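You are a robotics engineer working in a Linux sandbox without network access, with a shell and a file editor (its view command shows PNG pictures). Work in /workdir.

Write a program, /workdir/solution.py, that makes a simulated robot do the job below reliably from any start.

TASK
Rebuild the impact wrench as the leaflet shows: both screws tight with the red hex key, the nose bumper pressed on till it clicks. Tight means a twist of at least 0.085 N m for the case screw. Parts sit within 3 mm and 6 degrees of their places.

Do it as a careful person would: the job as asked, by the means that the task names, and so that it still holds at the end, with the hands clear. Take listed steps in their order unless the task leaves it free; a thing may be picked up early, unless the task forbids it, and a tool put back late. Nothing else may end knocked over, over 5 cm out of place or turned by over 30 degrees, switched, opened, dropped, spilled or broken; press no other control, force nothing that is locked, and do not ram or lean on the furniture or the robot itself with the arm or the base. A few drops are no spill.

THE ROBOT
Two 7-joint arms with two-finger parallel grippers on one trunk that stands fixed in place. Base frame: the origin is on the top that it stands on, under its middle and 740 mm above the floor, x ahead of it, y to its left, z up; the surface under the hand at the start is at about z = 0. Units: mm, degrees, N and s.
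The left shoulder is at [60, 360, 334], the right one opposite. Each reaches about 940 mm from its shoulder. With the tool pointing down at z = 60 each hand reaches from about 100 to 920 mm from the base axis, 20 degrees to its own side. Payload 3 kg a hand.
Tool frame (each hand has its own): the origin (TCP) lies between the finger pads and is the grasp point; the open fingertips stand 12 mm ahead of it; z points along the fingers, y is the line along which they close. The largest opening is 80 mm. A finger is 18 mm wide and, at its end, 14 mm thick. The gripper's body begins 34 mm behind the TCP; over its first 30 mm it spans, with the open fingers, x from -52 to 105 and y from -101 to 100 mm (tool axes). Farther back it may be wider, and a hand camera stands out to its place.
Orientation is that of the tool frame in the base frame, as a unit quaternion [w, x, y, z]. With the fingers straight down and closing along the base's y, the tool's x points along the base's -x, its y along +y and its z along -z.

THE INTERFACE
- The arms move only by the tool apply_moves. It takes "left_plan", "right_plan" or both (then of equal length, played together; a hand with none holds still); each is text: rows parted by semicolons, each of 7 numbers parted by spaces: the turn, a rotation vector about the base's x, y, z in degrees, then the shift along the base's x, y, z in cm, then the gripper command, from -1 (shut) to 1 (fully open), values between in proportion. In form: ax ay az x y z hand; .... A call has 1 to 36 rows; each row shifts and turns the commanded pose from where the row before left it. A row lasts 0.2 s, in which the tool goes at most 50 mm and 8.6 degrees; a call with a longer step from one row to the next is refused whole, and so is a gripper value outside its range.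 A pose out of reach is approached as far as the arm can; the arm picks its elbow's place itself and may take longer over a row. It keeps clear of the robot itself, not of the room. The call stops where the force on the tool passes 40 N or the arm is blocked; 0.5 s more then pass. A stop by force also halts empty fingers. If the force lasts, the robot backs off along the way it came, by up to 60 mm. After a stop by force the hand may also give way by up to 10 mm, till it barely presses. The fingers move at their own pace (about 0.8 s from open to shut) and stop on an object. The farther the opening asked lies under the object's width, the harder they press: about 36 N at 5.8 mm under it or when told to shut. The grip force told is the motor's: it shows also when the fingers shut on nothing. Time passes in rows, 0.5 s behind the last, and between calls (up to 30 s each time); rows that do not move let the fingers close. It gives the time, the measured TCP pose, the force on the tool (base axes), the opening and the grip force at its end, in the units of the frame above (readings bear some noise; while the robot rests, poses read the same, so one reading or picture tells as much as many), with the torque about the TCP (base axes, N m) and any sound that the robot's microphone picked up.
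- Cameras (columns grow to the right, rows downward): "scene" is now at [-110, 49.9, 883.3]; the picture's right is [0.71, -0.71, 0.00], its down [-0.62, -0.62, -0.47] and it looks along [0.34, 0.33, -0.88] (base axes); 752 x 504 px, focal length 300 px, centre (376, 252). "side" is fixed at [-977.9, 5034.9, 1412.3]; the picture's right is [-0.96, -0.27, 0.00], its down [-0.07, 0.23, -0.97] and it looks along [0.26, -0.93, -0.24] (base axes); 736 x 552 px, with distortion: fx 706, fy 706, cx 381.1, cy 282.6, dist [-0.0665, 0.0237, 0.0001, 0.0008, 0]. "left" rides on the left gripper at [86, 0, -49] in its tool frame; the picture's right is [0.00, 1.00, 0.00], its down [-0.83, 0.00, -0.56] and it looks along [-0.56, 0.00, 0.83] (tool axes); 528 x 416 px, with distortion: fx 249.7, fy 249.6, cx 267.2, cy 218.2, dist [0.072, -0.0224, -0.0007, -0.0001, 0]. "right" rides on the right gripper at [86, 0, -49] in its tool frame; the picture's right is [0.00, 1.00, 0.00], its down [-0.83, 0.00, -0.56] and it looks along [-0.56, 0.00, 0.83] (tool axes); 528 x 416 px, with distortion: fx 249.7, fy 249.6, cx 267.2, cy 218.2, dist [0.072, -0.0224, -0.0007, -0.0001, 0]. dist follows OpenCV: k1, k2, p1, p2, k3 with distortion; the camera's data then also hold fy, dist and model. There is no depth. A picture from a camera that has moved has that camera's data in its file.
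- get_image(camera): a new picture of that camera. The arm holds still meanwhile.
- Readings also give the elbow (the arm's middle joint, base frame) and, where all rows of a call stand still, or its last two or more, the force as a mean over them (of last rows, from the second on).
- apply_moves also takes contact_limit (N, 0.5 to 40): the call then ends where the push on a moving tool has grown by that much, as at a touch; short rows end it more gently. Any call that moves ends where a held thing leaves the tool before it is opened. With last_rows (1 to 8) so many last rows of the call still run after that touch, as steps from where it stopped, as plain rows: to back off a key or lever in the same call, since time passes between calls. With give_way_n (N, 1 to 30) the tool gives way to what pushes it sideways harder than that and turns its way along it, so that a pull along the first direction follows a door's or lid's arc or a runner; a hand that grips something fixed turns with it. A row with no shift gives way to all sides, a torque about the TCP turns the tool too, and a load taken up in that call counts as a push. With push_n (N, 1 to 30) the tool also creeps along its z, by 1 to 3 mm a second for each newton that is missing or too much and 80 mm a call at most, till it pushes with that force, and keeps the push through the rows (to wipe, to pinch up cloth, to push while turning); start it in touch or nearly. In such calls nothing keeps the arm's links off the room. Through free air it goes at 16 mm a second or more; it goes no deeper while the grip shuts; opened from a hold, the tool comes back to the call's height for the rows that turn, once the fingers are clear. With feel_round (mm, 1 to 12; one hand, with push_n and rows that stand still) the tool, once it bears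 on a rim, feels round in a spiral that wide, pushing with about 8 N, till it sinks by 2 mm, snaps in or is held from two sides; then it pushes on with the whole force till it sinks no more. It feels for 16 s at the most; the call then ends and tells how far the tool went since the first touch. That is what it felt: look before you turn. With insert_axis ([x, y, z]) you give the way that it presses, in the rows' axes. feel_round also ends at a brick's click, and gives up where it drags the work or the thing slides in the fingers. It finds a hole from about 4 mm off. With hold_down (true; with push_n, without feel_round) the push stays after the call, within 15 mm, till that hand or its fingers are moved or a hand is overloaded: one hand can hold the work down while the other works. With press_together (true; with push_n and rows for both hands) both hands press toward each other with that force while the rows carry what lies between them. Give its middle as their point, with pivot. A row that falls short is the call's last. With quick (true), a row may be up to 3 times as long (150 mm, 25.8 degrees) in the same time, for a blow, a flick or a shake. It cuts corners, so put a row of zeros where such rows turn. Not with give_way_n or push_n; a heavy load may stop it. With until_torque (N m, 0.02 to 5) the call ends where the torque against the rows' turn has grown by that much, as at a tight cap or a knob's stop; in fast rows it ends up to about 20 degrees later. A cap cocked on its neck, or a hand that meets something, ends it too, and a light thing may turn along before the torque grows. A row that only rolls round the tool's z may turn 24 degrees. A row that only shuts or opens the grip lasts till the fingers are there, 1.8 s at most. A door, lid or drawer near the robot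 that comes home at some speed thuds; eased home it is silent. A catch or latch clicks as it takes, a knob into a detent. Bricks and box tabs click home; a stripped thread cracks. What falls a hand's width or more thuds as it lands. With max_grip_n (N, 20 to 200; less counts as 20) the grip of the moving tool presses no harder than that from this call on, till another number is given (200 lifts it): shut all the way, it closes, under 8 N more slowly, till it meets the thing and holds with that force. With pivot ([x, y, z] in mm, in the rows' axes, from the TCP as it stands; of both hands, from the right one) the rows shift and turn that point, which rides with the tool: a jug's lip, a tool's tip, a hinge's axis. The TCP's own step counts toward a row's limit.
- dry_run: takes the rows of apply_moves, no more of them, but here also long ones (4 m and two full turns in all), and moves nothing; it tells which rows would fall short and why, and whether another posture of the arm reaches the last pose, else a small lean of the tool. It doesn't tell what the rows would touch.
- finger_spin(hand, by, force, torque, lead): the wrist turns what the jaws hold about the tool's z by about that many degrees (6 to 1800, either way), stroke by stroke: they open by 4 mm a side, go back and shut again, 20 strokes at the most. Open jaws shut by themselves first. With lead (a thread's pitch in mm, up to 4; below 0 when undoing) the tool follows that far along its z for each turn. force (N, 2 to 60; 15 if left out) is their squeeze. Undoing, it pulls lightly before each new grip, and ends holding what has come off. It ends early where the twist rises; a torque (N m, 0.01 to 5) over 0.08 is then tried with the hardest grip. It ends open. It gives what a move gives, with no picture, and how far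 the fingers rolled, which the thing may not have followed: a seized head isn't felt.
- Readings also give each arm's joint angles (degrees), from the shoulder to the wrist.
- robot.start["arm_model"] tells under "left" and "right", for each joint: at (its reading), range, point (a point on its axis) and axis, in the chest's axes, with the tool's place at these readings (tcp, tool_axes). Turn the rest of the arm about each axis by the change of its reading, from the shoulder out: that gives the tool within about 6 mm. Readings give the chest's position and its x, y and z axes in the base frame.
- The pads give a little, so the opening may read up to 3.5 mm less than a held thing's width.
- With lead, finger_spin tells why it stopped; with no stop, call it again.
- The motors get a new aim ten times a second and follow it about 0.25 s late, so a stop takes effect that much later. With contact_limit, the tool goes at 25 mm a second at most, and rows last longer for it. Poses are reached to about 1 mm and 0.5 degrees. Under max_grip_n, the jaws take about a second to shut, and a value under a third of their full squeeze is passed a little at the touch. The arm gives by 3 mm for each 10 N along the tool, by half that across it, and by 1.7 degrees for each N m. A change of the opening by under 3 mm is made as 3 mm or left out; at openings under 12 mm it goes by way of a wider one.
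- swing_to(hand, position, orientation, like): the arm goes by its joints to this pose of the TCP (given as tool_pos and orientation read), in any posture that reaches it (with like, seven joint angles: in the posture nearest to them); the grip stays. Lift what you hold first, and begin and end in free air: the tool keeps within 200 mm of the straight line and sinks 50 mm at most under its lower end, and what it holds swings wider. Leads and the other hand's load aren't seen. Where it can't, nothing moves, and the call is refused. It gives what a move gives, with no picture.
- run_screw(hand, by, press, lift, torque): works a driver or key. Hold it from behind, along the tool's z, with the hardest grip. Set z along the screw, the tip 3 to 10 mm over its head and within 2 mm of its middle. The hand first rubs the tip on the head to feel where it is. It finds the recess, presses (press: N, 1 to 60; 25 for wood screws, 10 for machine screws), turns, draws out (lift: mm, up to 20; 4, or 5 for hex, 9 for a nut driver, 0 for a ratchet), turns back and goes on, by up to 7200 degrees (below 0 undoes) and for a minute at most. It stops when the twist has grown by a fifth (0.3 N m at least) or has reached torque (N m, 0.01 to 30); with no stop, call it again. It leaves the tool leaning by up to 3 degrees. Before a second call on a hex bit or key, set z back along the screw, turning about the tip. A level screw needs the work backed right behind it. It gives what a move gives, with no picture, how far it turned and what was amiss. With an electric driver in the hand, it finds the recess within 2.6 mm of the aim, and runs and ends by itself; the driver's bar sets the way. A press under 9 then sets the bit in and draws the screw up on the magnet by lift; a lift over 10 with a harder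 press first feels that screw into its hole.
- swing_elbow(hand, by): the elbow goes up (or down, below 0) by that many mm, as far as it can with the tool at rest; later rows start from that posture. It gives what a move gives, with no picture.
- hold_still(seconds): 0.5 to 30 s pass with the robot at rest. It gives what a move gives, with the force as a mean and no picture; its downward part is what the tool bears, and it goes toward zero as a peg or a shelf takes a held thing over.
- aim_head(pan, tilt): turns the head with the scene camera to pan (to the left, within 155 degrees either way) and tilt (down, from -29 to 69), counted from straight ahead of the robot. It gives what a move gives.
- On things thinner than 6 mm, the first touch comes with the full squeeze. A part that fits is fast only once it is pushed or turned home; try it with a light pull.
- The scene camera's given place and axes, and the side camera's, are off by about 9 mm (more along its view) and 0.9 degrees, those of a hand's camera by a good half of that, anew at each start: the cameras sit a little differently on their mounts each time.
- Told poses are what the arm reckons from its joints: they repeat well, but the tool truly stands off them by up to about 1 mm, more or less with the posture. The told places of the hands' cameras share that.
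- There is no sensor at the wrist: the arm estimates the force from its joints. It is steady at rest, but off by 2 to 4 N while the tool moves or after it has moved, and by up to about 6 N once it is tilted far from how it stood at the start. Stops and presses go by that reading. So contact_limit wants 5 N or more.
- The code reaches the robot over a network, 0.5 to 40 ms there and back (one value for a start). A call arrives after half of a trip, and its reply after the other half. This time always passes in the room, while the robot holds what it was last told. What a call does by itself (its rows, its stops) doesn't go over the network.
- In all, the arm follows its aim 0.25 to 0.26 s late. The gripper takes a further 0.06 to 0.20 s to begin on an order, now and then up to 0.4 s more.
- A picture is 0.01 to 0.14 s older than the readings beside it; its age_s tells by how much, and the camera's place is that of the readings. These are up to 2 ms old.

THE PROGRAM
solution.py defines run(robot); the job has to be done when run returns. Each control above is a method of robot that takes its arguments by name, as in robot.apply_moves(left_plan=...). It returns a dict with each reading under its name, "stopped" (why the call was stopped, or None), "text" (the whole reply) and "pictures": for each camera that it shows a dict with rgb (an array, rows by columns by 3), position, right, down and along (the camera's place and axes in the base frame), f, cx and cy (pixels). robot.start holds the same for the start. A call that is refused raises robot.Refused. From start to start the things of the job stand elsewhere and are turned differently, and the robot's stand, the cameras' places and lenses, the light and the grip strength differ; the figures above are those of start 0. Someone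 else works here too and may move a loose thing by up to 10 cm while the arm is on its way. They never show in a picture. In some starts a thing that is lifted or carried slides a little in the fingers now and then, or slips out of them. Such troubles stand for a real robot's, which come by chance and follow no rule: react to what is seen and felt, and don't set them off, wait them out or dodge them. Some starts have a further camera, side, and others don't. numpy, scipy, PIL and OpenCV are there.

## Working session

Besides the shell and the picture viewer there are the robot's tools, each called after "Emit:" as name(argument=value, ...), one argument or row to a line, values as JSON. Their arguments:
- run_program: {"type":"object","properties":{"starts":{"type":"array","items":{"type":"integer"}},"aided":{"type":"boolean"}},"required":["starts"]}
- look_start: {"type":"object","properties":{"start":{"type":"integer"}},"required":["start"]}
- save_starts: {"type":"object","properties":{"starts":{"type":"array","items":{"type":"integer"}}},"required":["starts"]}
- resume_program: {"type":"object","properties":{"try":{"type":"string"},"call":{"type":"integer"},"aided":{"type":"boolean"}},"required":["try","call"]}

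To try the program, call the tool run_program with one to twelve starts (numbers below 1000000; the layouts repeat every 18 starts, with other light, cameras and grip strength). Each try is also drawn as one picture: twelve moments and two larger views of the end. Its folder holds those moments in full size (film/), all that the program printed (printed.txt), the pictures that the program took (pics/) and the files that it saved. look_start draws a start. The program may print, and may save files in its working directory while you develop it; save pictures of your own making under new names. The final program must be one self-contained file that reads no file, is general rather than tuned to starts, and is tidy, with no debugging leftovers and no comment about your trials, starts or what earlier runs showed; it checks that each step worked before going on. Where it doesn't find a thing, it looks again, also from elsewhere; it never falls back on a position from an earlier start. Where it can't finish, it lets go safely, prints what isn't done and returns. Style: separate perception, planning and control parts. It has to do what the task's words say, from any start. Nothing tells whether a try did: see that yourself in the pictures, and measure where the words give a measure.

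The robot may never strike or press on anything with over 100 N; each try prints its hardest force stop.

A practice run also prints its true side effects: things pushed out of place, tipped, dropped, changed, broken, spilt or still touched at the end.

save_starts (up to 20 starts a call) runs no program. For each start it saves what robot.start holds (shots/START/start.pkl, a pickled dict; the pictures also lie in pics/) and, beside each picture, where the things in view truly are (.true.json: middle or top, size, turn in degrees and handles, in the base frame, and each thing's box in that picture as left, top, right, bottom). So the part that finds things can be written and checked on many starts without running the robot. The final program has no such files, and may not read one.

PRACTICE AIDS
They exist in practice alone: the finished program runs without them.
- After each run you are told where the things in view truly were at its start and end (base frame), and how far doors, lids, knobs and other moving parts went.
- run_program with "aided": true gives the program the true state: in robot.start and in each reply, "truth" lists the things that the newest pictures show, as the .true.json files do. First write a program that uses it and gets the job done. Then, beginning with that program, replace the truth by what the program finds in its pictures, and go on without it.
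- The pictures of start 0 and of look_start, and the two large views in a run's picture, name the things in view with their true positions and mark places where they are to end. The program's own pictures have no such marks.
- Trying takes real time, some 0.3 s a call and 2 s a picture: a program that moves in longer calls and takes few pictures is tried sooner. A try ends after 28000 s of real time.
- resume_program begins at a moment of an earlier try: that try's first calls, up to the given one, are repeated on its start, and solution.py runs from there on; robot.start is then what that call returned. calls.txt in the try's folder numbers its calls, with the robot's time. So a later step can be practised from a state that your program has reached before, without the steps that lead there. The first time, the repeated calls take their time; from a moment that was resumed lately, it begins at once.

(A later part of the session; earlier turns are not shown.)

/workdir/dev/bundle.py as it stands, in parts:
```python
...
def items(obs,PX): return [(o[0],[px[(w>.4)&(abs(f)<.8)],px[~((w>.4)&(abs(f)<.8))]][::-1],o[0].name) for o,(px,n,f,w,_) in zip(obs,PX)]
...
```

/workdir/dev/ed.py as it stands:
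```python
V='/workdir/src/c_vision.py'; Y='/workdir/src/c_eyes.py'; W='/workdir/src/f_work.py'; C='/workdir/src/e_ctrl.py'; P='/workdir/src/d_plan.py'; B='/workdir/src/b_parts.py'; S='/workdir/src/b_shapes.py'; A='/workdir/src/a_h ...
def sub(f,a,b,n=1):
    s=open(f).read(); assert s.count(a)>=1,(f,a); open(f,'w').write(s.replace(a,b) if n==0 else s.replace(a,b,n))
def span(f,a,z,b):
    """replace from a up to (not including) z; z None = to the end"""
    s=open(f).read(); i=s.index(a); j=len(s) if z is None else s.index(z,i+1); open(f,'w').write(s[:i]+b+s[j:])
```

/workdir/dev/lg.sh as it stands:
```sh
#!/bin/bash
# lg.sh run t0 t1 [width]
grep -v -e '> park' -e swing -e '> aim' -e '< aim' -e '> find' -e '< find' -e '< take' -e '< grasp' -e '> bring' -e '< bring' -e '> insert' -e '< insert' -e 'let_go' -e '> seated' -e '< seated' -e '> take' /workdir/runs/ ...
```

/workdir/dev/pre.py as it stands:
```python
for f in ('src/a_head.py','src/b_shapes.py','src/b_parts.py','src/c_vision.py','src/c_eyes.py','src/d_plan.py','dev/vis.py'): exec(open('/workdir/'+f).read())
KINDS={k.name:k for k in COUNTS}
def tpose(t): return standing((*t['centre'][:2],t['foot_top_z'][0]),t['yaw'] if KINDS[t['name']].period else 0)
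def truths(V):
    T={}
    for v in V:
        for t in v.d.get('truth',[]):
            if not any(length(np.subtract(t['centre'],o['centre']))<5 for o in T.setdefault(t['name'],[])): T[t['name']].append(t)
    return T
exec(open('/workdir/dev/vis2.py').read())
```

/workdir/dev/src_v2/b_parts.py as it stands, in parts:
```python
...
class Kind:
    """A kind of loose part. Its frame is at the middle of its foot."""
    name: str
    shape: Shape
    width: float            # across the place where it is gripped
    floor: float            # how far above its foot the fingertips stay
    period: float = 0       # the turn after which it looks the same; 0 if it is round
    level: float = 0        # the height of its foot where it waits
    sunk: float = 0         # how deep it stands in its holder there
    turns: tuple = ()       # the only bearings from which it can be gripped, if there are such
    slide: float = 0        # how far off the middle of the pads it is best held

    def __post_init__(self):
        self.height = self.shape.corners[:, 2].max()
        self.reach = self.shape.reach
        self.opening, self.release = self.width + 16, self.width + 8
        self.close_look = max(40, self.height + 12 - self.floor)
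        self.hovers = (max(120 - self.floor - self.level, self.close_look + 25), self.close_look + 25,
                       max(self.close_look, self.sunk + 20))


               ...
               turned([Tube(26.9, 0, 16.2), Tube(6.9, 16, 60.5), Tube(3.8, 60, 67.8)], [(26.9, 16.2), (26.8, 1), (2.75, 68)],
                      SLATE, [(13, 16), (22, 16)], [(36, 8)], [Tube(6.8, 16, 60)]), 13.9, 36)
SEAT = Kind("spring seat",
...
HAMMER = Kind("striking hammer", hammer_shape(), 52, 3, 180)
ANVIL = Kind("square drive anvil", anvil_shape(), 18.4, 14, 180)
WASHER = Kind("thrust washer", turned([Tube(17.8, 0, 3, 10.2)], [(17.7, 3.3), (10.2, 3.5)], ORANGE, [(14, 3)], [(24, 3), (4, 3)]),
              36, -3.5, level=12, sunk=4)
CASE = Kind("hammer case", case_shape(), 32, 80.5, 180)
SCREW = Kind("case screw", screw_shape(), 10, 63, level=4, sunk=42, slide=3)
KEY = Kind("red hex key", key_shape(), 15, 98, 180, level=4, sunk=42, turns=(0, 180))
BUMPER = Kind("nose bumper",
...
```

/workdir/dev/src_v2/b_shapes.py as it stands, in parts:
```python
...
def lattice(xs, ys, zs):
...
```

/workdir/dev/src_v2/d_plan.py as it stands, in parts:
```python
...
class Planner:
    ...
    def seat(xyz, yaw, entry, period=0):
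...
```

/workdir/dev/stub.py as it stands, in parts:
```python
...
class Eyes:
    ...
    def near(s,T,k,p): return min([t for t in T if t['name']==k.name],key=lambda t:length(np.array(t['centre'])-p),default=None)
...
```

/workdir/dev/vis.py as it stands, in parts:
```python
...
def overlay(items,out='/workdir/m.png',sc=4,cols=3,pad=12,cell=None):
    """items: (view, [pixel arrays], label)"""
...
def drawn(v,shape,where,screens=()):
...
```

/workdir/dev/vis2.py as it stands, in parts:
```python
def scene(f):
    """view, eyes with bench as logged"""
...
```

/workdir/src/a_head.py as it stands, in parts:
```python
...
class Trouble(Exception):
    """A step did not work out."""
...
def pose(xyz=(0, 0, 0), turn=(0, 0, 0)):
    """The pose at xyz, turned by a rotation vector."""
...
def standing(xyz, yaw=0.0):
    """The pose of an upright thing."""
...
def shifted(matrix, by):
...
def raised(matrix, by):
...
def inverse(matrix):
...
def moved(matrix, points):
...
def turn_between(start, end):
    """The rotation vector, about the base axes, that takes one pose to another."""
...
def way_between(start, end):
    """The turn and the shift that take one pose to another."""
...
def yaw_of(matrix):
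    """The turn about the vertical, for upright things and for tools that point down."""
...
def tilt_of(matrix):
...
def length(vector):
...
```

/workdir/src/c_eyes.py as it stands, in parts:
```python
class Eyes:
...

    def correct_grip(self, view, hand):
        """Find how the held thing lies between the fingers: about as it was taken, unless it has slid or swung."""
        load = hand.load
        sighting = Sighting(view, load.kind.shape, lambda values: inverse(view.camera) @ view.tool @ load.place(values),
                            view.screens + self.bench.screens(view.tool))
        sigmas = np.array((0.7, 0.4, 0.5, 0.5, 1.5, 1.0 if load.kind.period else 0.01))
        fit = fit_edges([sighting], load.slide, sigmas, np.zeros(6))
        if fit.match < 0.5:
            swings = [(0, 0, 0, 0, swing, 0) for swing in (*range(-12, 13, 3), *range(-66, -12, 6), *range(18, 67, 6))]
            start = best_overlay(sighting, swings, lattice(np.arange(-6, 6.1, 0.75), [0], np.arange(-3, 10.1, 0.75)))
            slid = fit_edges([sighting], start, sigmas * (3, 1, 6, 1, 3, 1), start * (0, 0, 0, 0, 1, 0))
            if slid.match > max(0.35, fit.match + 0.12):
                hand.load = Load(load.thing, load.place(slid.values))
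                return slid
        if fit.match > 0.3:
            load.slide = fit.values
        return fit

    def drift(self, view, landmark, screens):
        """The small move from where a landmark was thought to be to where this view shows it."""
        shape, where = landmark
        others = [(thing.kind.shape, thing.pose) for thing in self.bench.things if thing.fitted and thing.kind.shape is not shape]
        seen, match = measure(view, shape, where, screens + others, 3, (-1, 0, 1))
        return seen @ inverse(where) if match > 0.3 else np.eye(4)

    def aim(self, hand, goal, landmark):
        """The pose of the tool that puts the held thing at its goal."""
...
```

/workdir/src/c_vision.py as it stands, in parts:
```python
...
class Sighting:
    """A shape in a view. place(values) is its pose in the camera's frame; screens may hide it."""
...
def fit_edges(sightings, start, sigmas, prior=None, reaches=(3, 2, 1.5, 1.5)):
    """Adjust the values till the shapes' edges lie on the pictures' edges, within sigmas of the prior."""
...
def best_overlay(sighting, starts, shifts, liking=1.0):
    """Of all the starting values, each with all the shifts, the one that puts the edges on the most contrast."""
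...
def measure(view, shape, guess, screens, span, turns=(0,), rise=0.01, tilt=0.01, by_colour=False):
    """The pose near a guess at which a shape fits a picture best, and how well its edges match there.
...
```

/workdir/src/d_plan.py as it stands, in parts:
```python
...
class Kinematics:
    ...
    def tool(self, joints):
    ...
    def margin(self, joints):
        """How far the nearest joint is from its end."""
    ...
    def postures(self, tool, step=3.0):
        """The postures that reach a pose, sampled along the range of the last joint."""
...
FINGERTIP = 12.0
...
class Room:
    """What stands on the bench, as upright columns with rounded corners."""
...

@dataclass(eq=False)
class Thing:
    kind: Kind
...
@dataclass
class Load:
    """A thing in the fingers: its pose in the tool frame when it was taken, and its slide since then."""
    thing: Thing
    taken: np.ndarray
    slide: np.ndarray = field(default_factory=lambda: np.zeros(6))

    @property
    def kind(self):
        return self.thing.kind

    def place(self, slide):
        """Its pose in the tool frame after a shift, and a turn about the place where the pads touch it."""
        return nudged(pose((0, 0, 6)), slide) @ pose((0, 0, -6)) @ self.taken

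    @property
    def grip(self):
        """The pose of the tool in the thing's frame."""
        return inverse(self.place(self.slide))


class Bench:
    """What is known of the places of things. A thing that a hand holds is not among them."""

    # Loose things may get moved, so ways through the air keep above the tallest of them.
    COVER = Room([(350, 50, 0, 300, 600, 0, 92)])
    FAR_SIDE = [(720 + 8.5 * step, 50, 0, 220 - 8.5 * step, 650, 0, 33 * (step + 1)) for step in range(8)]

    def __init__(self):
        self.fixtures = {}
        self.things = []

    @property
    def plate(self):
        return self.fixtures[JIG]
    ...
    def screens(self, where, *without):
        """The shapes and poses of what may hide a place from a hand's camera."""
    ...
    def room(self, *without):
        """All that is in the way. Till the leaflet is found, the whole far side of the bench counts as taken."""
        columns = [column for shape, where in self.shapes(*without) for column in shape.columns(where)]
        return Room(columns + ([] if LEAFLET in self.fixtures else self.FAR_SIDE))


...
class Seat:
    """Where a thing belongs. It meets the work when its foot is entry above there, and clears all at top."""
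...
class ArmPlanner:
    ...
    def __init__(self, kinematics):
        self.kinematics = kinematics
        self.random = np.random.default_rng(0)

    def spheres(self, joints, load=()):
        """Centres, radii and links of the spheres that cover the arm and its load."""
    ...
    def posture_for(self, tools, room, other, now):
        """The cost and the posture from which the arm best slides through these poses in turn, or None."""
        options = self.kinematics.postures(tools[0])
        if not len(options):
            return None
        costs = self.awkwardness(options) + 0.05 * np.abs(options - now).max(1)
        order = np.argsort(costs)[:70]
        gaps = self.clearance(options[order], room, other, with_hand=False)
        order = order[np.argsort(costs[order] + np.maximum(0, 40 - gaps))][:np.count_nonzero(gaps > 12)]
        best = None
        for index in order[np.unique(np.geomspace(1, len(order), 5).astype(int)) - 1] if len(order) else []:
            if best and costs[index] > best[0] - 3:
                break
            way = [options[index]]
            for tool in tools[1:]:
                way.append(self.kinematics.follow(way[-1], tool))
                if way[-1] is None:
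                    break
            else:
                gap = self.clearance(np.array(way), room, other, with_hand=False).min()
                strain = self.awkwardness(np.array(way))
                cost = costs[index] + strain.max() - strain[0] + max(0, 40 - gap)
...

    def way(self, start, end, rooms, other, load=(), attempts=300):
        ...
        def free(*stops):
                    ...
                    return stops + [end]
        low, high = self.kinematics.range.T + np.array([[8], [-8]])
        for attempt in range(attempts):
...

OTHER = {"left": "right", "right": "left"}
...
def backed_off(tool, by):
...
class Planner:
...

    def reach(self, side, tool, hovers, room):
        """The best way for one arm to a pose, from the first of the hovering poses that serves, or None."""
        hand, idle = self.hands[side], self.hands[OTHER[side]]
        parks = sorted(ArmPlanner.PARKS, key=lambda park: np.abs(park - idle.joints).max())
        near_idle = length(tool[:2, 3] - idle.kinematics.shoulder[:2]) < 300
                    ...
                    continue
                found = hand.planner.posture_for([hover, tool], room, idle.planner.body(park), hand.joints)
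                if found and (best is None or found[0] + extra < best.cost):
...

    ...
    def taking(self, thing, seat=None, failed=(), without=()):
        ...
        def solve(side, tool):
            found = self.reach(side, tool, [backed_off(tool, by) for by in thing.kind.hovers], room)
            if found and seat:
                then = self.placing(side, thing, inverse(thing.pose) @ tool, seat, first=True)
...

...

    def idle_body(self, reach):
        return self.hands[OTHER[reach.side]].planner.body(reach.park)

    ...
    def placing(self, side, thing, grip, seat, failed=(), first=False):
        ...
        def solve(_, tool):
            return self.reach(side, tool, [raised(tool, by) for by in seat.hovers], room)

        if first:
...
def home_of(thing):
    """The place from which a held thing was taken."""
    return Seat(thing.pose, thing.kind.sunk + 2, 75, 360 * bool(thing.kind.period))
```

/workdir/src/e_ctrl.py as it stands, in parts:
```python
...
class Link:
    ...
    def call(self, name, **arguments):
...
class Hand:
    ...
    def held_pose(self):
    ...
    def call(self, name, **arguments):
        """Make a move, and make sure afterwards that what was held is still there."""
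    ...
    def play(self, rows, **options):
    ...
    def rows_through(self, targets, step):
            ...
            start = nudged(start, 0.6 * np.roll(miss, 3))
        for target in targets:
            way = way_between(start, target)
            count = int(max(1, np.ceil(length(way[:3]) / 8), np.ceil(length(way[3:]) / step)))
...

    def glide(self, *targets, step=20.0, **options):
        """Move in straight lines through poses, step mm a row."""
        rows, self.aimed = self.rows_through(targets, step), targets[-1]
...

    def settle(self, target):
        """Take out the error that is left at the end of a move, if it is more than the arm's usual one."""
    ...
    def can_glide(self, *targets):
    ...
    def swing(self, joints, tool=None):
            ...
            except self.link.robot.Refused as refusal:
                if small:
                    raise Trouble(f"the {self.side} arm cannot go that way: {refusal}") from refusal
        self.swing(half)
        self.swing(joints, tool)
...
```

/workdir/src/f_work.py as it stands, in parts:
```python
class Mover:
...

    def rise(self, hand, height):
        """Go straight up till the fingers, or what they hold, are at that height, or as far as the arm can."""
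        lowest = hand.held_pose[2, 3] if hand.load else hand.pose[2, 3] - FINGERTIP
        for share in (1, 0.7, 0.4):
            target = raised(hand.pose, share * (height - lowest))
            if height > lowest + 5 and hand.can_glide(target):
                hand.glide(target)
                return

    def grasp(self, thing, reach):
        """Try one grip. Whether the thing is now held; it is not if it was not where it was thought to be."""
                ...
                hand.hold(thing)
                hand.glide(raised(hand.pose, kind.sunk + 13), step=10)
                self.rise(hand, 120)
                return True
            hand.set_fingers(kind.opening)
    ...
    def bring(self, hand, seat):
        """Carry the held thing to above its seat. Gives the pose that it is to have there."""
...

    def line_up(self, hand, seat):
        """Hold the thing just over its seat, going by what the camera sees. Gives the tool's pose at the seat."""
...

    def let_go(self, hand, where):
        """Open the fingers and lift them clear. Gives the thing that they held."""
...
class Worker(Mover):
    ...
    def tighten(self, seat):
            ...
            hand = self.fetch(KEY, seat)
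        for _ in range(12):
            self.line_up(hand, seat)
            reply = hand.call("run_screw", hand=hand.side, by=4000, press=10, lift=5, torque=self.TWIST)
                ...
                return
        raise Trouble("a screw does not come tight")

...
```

View /workdir/m.png

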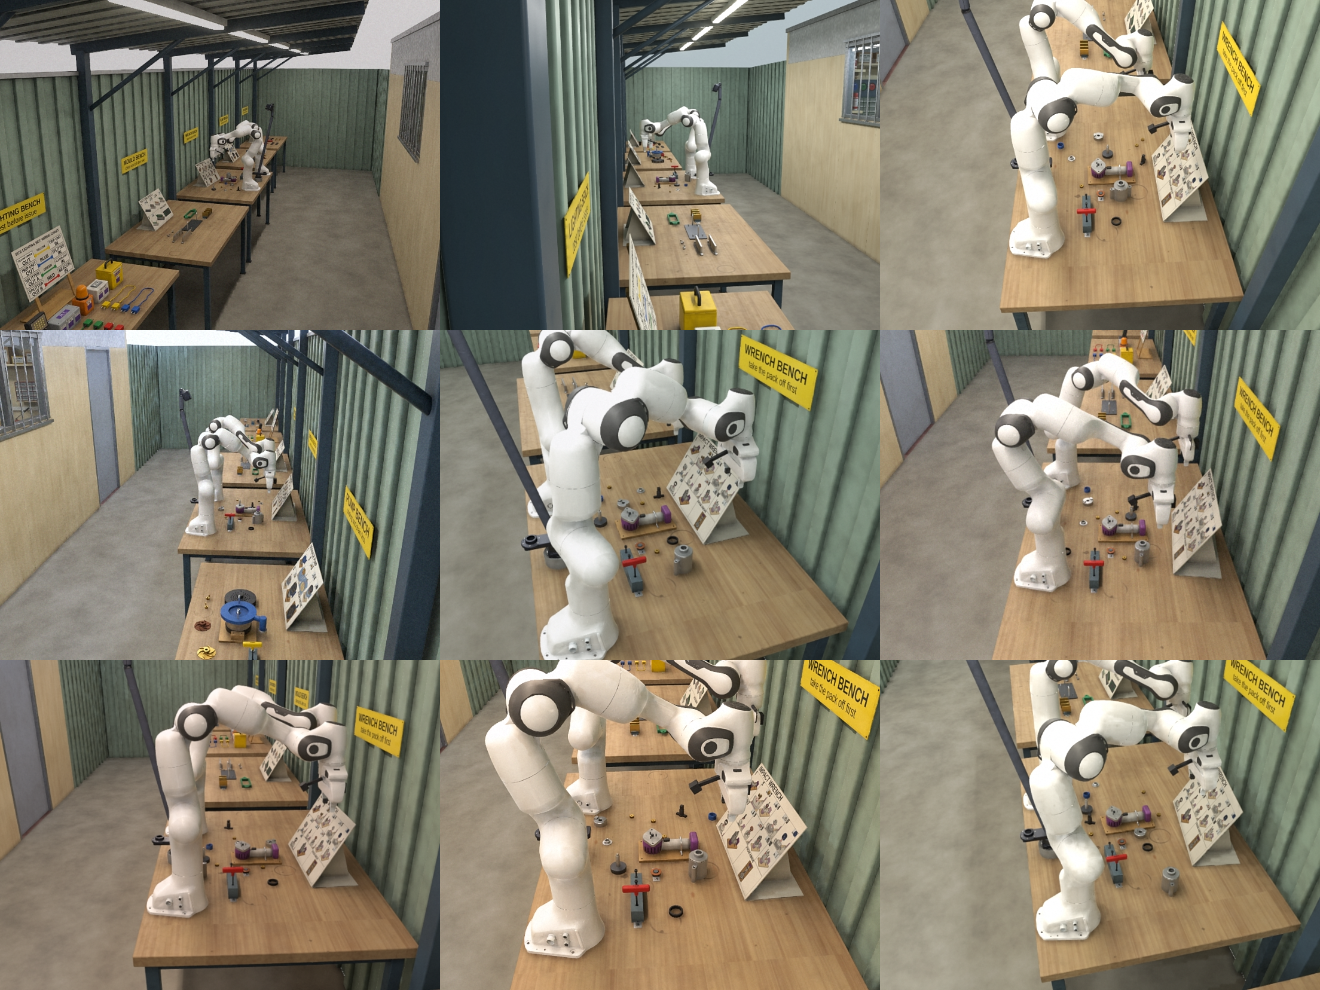

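```bash
cd /workdir; python3 - <<'E'
exec(open('/workdir/dev/ed.py').read())
# room
sub(P,'''    FAR_SIDE = [''','''    # The wall behind the bench, the posts at its ends and what stands on the next benches.
    SHED = [(840, 0, 0, 100, 3000, 0, 3000), *((840, y, 0, 200, 300, 0, 3000) for y in (1000, -1000)),
            *((400, y, 0, 500, 450, 0, 260) for y in (1400, -1400))]
    FAR_SIDE = [''')
sub(P,'return Room(columns + (','return Room(columns + self.SHED + (')
# barred postures and folded ways
sub(P,'''        self.random = np.random.default_rng(0)
''','''        self.random = np.random.default_rng(0)
        self.barred = []    # postures that the robot has refused to take
''')
sub(P,'''        options = self.kinematics.postures(tools[0])
        if not len(options):''','''        options = self.kinematics.postures(tools[0])
        for joints in self.barred:
            options = options[np.abs(options - joints)[:, :6].max(1) > 12]
        if not len(options):''')
sub(P,'''        low, high = self.kinematics.range.T''','''        folded = [np.array([posture[0] + share * posture[2], -15, 0, 115, 0, 60, posture[6]])
                  for share in (1, 0) for posture in (start, (start + end) / 2, end)]
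        for stops in ([folded[1]], [folded[0]], [folded[2]], folded[0:3:2], [folded[4]], folded[3::2]):
            if self.kinematics.margin(np.array(stops)).min() > 5 and free(start, *stops, end):
                return stops + [end]
        low, high = self.kinematics.range.T''')
span(P,'    def reach(self, side, tool, hovers, room)','        parks = sorted','''    def reach(self, side, tool, hovers, room, near=None):
        """The best way for one arm to a pose, by way of one near it, from the first hover that serves, or None."""
        hand, idle = self.hands[side], self.hands[OTHER[side]]
        then = [tool] if near is None else [near, tool]
''')
sub(P,'posture_for([hover, tool], room','posture_for([hover, *then], room')
sub(P,'''            found = self.reach(side, tool, [backed_off(tool, by) for by in thing.kind.hovers], room)
''','''            near = backed_off(tool, thing.kind.close_look)
            hovers = [backed_off(tool, by) for by in thing.kind.hovers] + self.outward(side, thing, near)
            found = self.reach(side, tool, hovers, room, near)
''')
sub(P,'''            return self.reach(side, tool, [raised(tool, by) for by in seat.hovers], room)
''','''            near = raised(tool, seat.entry + 5)
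            return self.reach(side, tool, [raised(tool, by) for by in seat.hovers] + self.outward(side, thing, near), room, near)
''')
sub(P,'''    def idle_body(''','''    def outward(self, side, thing, near):
        """A hover for things in the rack, which may be too close to a shoulder for the hand to rise straight up."""
        away = (near[:3, 3] - self.hands[side].kinematics.shoulder) * (1, 1, 0)
        return [shifted(near, 35 * away / length(away) + (0, 0, 15))] if thing.kind in (SCREW, KEY) else []

    def idle_body(''')
sub(P,'return Seat(thing.pose, thing.kind.sunk + 2, 75,','return Seat(thing.pose, thing.kind.sunk, 75,')
sub(B,'self.close_look = max(40, self.height + 12 - self.floor)','self.close_look = max(40, self.height + 12 - self.floor, self.sunk + 5)')
sub(B,'''    slide: float = 0 ''','''    swing: float = 0        # how far it may swing between the pads
    slide: float = 0 ''')
sub(B,'13.9, 36)','13.9, 36, swing=10)'); sub(B,'18.4, 14, 180)','18.4, 14, 180, swing=10)'); sub(B,'32, 80.5, 180)','32, 80.5, 180, swing=10)')
sub(B,'level=12, sunk=4)','level=12, sunk=4, swing=66)'); sub(B,'sunk=42, slide=3)','sunk=42, swing=14, slide=3)'); sub(B,'turns=(0, 180))','turns=(0, 180), swing=10)')
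span(P,'@dataclass\nclass Load','class Bench','''class Load:
    """A thing in the fingers: its pose in the tool frame when it was taken, and its slide since then."""

    def __init__(self, thing, taken):
        self.thing, self.kind, self.taken, self.slide = thing, thing.kind, taken, np.zeros(6)
        self.touch = pose((0, 0, 6), (0, np.degrees(np.arctan2(-taken[0, 2], -taken[2, 2])), 0))

    def place(self, slide):
        """Its pose in the tool frame after a slide. The slide's origin is where the pads touch, its z points down."""
        return self.touch @ pose(slide[:3], slide[3:]) @ inverse(self.touch) @ self.taken

    @property
    def grip(self):
        """The pose of the tool in the thing's frame."""
        return inverse(self.place(self.slide))


''')
span(Y,'    def correct_grip','    def drift','''    def correct_grip(self, view, hand):
        """Find how the held thing lies between the fingers: about as it was taken, unless it has slid or swung."""
        load, kind = hand.load, hand.load.kind
        sighting = Sighting(view, kind.shape, lambda values: inverse(view.camera) @ view.tool @ load.place(values),
                            view.screens + self.bench.screens(view.tool))
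        sigmas = np.array((0.5, 0.4, 1.5, 0.4, 1.0 if kind.swing else 0.3, 1.0 if kind.period else 0.01))
        fit = fit_edges([sighting], load.slide, sigmas, np.zeros(6))
        swings = [(0, 0, 0, 0, swing, 0) for swing in np.arange(-kind.swing, kind.swing + 1, 2)]
        start = best_overlay(sighting, swings, lattice(np.linspace(-1, 1, 5) * (1 + kind.swing / 20), [0], np.arange(-2, 9, 0.5)))
        slid = fit_edges([sighting], start, sigmas, start * (0, 0, 1, 0, 1, 0))
        if slid.match > max(0.4, fit.match + 0.1):
            hand.load = Load(load.thing, load.place(slid.values))
            return slid
        if fit.match > 0.3:
            load.slide = fit.values
        return fit

''')
sub(Y,'''        seen, match = measure(view, shape, where, screens + others, 3, (-1, 0, 1))
        return seen @ inverse(where) if''','''        seen, match = measure(view, shape, where, screens + others, 3, (-1, 0, 1), 0.7)
        return standing((*seen[:2, 3], where[2, 3]), yaw_of(seen)) @ inverse(where) if''')
# control
span(C,'        for target in targets:\n            way','            rows +=','''        for target, stride in zip(targets, np.broadcast_to(step, len(targets))):
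            way = way_between(start, target)
            count = int(max(1, np.ceil(length(way[:3]) / 8), np.ceil(length(way[3:]) / stride)))
''')
sub(C,'"""Move in straight lines through poses, step mm a row."""','"""Move in straight lines through poses, step mm a row; each leg may have its own step."""')
sub(C,'''                if small:
                    raise Trouble(f"the {self.side} arm cannot''','''                if small:
                    self.planner.barred.append(joints)
                    raise Trouble(f"the {self.side} arm cannot''')
sub(W,'''                hand.glide(raised(hand.pose, kind.sunk + 13), step=10)
                self.rise(hand, 120)
''','''                hand.glide(raised(hand.pose, kind.sunk + 5), step=10)
                self.rise(hand, 120)
''')
span(W,'    def rise(self','    def grasp','''    def rise(self, hand, height):
        """Go up till the fingers, or what they hold, are at that height, or as far as the arm can."""
        lowest = hand.held_pose[2, 3] if hand.load else hand.pose[2, 3] - FINGERTIP
        targets = [raised(hand.pose, share * (height - lowest)) for share in (1, 0.7, 0.4)]
        for target in targets + [self.planner.outward(hand.side, hand.pose)] if height > lowest + 5 else []:
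            if hand.can_glide(target):
                hand.glide(target)
                return

''')
span(P,'    def outward(','    def idle_body','''    def outward(self, side, tool):
        """A pose a little higher and farther out, for a hand that is too close to its shoulder to go straight up."""
        away = (tool[:3, 3] - self.hands[side].kinematics.shoulder) * (1, 1, 0)
        return shifted(tool, 35 * away / length(away) + (0, 0, 15))

''')
sub(P,'+ self.outward(side, thing, near)\n','+ [self.outward(side, near)] * (thing.kind is KEY)\n')
sub(P,'''            return self.reach(side, tool, [raised(tool, by) for by in seat.hovers] + self.outward(side, thing, near), room, near)
''','''            hovers = [raised(tool, by) for by in seat.hovers] + [self.outward(side, near)] * (thing.kind is KEY)
            return self.reach(side, tool, hovers, room, near)
''')
sub(W,'''        for target in targets + [self.planner.outward(hand.side, hand.pose)] if height > lowest + 5 else []:
''','''        if hand.load and hand.load.kind is KEY:
            targets.append(self.planner.outward(hand.side, hand.pose))
        for target in targets if height > lowest + 5 else []:
''')
span(W,'    def line_up','    def let_go','''    def line_up(self, hand, seat, goal=None):
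        """Hold the thing just over its seat, going by what the camera sees. Gives the tool's pose at the seat."""
        for _ in range(3):
            goal, grip = self.bring(hand, seat) if goal is None else goal, hand.load.grip
            target = self.eyes.aim(hand, goal, seat.landmark)
            if length(turn_between(grip, hand.load.grip)) < 5:
                hand.glide(raised(target, seat.entry + 5), step=10)
                target = self.eyes.aim(hand, goal, seat.landmark)
            if length(turn_between(grip, hand.load.grip)) < 5:
                hand.glide(raised(target, seat.entry + 3))
                hand.settle(raised(target, seat.entry + 3))
                return target
            self.rise(hand, seat.pose[2, 3] + seat.top + 20)
            goal = None
        raise Trouble(f"the {hand.load.kind.name} keeps turning in the fingers")

    def insert(self, hand, seat):
        """Lower the held thing into its seat, slowly where it may touch. Gives its pose there."""
        for _ in range(3):
            target = self.line_up(hand, seat)
            stages = [raised(target, by) for by in (max(seat.entry - 4, 4), 4, -3)]
            hand.glide(*stages, step=(1.3, 2.5, 1.0), contact_limit=6)
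            if hand.pose[2, 3] - target[2, 3] > 2:
                hand.play(np.zeros((3, 6)), push_n=10, feel_round=3, insert_axis=[0, 0, -1])
            if hand.pose[2, 3] - target[2, 3] < 4:
                return target @ inverse(hand.load.grip)
            hand.glide(raised(target, seat.entry + 5), step=10)
            self.rise(hand, seat.pose[2, 3] + seat.top + 10)
        raise Trouble(f"the {hand.load.kind.name} does not go in")

''')
span(W,'        for _ in range(12):\n            self.line_up','        raise Trouble("a screw','''        goal = None
        for _ in range(12):
            self.line_up(hand, seat, goal)
            reply = hand.call("run_screw", hand=hand.side, by=4000, press=10, lift=5, torque=self.TWIST)
            depth = seat.pose[2, 3] - hand.held_pose[2, 3]
            hand.glide(backed_off(hand.pose, max(depth, 0) + 8), step=4)
            if "twist" in (reply["stopped"] or "") and depth > 6:
                return self.rise(hand, 190)
            goal = standing(seat.pose[:3, 3], yaw_of(hand.held_pose))
        self.rise(hand, 190)
''')
E
cat > dev/t32.py <<'E'
exec(open('/workdir/dev/pre.py').read())
import collections
D=collections.defaultdict(list)
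for r in sorted(sum((glob.glob('/workdir/runs/%s*'%a) for a in sys.argv[1:]),[])):
    last=None
    for f in sorted(glob.glob(r+'/*aim*.pkl')):
        v,E,H=scene(f)
        if H.load is None: continue
        if last is None or not np.allclose(last.thing.pose,H.load.thing.pose): last=H.load
        H.load=last; k=last.kind; fit=E.correct_grip(v,H); new=H.load is not last; last=H.load
        b=v.tool@inverse(last.grip); c=moved(b,(0,0,k.height/2)); T=[t for t in v.d['truth'] if t['name']==k.name]
        if not T: continue
        t=min(T,key=lambda t:length(c-t['centre'])); e=standing((0,0,0),-yaw_of(v.tool))[:3,:3]@(c-t['centre']); dt=tilt_of(b)-t['tilt']
        D[k.name].append((*fit.values[[0,2,4]],*e,dt,fit.match))
        if new or length(e)>2.6: print(r[-2:],v.name[:4],k.name[-6:],'NEW' if new else '',fit.values.round(1),'m%.2f'%fit.match,'err',e.round(1),'dt%.0f'%dt)
for k,a in D.items(): a=np.array(a); print(k[-8:],len(a),'mean',a.mean(0).round(1),'sd',a.std(0).round(1))
E
python3 dev/t32.py 026 027 028
```

```text
36 0283  anvil  [ 0.6 -0.  -0.4 -0.  -1.2  0. ] m0.45 err [2.4 0.2 1. ] dt-1
38 0411 washer NEW [-0.2 -0.1  2.2 -0.2 49.8  0. ] m0.73 err [-0.6  0.1 -1.9] dt50
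38 0418 washer NEW [-0.1 -0.1 -2.2  0.  47.9  0. ] m0.63 err [-0.2  0.4 -1.1] dt55
38 0601 ex key  [-0.2 -0.3 -0.5 -0.2  0.8 -0.1] m0.54 err [ 2.5  0.  -2. ] dt-1
38 0603 ex key  [-0.1 -0.2 -0.8 -0.2  1.1 -0.4] m0.55 err [ 2.6  0.6 -1.2] dt0
38 0607 ex key  [-0.2 -0.2 -0.8 -0.   1.4 -0.3] m0.61 err [ 2.4  0.4 -1.9] dt-2
38 0609 ex key  [-0.2 -0.3 -0.7 -0.1  1.3 -0.4] m0.59 err [ 2.5 -0.3 -2.1] dt-2
38 0614 ex key  [-0.3 -0.2 -0.8  0.   1.1 -0.4] m0.62 err [ 2.  -0.3 -1.8] dt-1
38 0616 ex key  [-0.2 -0.2 -0.9 -0.   1.1 -0.4] m0.55 err [ 2.3 -0.1 -2.4] dt0
38 0620 ex key  [-0.2 -0.2 -1.  -0.   1.5 -0.3] m0.63 err [ 2.9  0.1 -1.5] dt-2
38 0622 ex key  [-0.4 -0.3 -0.8 -0.1  1.4 -0.4] m0.58 err [ 2.5  0.1 -2.5] dt-3
38 0627 ex key  [-0.3 -0.2 -1.2 -0.3  1.5 -0.6] m0.62 err [ 2.8 -0.2 -2.5] dt-2
38 0629 ex key  [-0.1 -0.2 -1.2 -0.3  1.2 -0.4] m0.52 err [ 2.8  0.3 -2.5] dt1
38 0638 ex key  [-0.3 -0.1 -1.2 -0.   1.4 -0.3] m0.56 err [ 3.2  0.7 -2. ] dt1
38 0640 ex key  [-0.5 -0.2 -1.  -0.1  1.1 -0.7] m0.64 err [ 3.6  0.4 -2.6] dt1
45 0209 hammer NEW [ 0.1  0.3 -1.2  0.1  0.  -0.4] m0.56 err [1.9 0.2 0.9] dt0
45 0293  anvil  [-0.2 -0.1 -1.3 -0.  -0.1  0. ] m0.35 err [5.1 0.2 0.8] dt0
45 0295  anvil  [ 0.4 -0.1 -1.9  0.2 -1.  -0. ] m0.42 err [ 4.  -0.2  1.4] dt-1
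46 0220 hammer NEW [-0.9 -0.1  3.1  0.2  0.1 -0.3] m0.53 err [-0.9  0.2 -0.6] dt2
net gear 61 mean [-0.   0.   0.   0.2  0.   0.2  0.   0.5] sd [0.  0.5 0.  0.5 0.5 0.5 0.4 0.1]
 spindle 16 mean [ 0.1  0.3  0.2  0.1 -0.1  0.2  0.2  0.7] sd [0.3 0.3 0.4 0.4 0.7 0.5 0.3 0. ]
ing seat 16 mean [-0.1  0.2  0.   0.1 -0.  -0.1  0.   0.7] sd [0.2 0.5 0.1 0.5 0.5 0.5 0.3 0.1]
r spring 16 mean [ 0.2 -0.1 -0.1 -0.2 -0.1 -0.9  0.1  0.4] sd [0.2 0.3 0.1 0.5 0.4 0.5 0.3 0. ]
g hammer 30 mean [-0.2  0.6 -0.  -0.1 -0.1  0.1  0.8  0.5] sd [0.3 0.7 0.2 0.9 0.4 0.7 1.1 0.1]
ve anvil 14 mean [-0.1 -0.6 -0.7  0.8  0.2  0.6  0.1  0.5] sd [0.4 0.5 0.3 1.8 0.4 0.4 0.6 0.1]
mer case 16 mean [-0.   0.1 -0.1  0.1  0.1  0.1  0.2  0.7] sd [0.3 0.3 0.2 0.5 0.3 0.4 0.1 0. ]
t washer 20 mean [-0.1 -0.1  4.9  0.4  0.  -0.6 21.5  0.7] sd [ 0.2  1.  14.6  0.7  0.3  0.9 26.4  0.1]
se screw 20 mean [-0.1  0.3 -0.4  0.3 -0.1  0.3 -0.1  0.7] sd [0.1 0.3 0.2 0.7 0.6 0.3 0.6 0.1]
 hex key 22 mean [-0.  -0.5  0.6  1.8  0.2 -1.6 -0.4  0.6] sd [0.3 0.5 0.8 1.1 0.3 0.7 1.3 0. ]
e bumper 2 mean [ 0.2  0.1 -0.1  0.3  0.4 -0.5  0.2  0.5] sd [0.  0.  0.  0.3 0.1 0.3 0.  0. ]
```

```bash
cd /workdir; bash dev/lg.sh 028_start45 440 490 150 | grep -A16 "grasp anvil" | head -18; cat > dev/t29.py <<'E'
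exec(open('/workdir/dev/pre.py').read())
it=[]
for r,a,b in (('028_start45','0293','0295'),('026_start36','0283','0283'),('027_start38','0565','0629')):
    v,E,H=scene(sorted(f for f in glob.glob('/workdir/runs/%s/*aim*'%r) if f.split('/')[-1]>=a)[0]); load0=H.load
    v,E,H=scene('/workdir/runs/%s/%s*'%(r,b)); k=load0.kind
    it.append((v,drawn(v,k.shape,v.tool@load0.taken),'nominal'))
    s=Sighting(v,k.shape,lambda x:inverse(v.camera)@v.tool@load0.place(x),v.screens)
    st=best_overlay(s,[(0,0,0,0,w,0) for w in range(-8,9)],lattice(np.arange(-7,7.1,.5),[0],np.arange(-5,9,.5)))
    f=fit_edges([s],st,(5,.5,5,.5,5,1)); print(st,f,inverse(load0.touch)@inverse(v.tool)@np.r_[[t for t in v.d['truth'] if t['name']==k.name][0]['centre'],1]-inverse(load0.touch)@load0.taken@[0,0,k.height/2,1])
    it.append((v,drawn(v,k.shape,v.tool@load0.place(f.values)),'free'))
overlay(it[::2]+it[1::2],cell=450,cols=3,pad=25)
E
python3 dev/t29.py
```

```text
 453.3 > grasp anvil<155.9 281.7 0 y173.5 t0> Reach(right <160.8 276.4 29 y133.5 t35> hover106 c111 q[ 78 27 -5 119 68 35 -118.])
 469.7 #278 r <202.3 232.5 115.4 y133.5 t35> F [-0.5 1.2 -0.1] gap 34.7 
 469.7 M square drive anvil m0.75 [ 1.1 2.9 0 -0 0 -1 ] err[-1.1 3.6 -0.5] yaw-0 tilt0
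 472.1 #280 r <180.7 259.2 68 y132.8 t34.9> F [-0.2 1.3 0.3] gap 34.7 
 472.1 M square drive anvil m0.57 [-0.9 0.8 0 -0 0 0.1] err[-2 4.4 -0.5] yaw-0 tilt0
 474.7 #283 r <161.6 280 28.1 y132.8 t34.9> F [ 0.2 0.5 -0.7] gap 34.7 {cl: 8} 
 475.4 #284 r <161.7 280.3 29.2 y132.4 t35.1> F [-0.1 1.6 -0.1] gap 34.7 
 476.8 #285 r <160.8 280.3 28.9 y132.4 t35.1> F [0.2 2.2 0.3] gap 18.2 
 477.7 #286 r <160.9 280.8 42.3 y132.5 t35> F [-0.6 0.7 -1.1] gap 18.2 
 480.2 #288 r <161.3 281.4 149.6 y132.4 t35.1> F [-0.4 1.7 -1 ] gap 18.2 
 485 grip m0.64 [ 3.4 0.1 -4.8 -0 -0.7 0.1] err[0.7 0.3 1.5] yaw-1 tilt0
 485 M fixture m0.78 [-0.8 0.2 0 -0 -0 0 ] <284.3 -100 70 y0.2 t0>
 486.2 #294 r <286 -99.2 171 y-129.9 t34.4> F [ 0.3 -1.5 -0.9] gap 18.2 
 486.2 grip m0.63 [ 0.2 -0 -0.2 -0 -0 0 ] err[0.9 1.1 1.5] yaw-1 tilt1
 486.2 M fixture m0.70 [-1.2 -0.2 0 -0 -0 -0.4] <283.9 -100.4 70 y-0.2 t0>
 487 #296 r <284.4 -99 168.6 y-130.5 t34.6> F [ 0.3 -1.2 0.2] gap 18.2 
 487 MISS anvil r 3.30 tool -2.50 -1.31 grip -1.68 -0.70 tilt 0
[ 5.5  0.  -2.   0.  -1.   0. ] Fit(values=array([ 7.34,  0.14, -2.02, -0.05, -0.57,  0.01]), match=0.6443070024776381, count=175) [ 4.41  0.12 -0.51  0.  ]
[0.5 0.  0.  0.  2.  0. ] Fit(values=array([ 1.05,  0.05,  0.03, -0.01,  1.23, -0.15]), match=0.49675866440928995, count=205) [ 1.87 -0.22  0.8   0.  ]
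[ 1.5  0.  -2.5  0.   3.   0. ] Fit(values=array([ 1.83, -0.02, -2.84, -0.24,  2.86,  0.24]), match=0.575303256346648, count=154) [ 3.56 -0.24 -3.79  0.  ]
```

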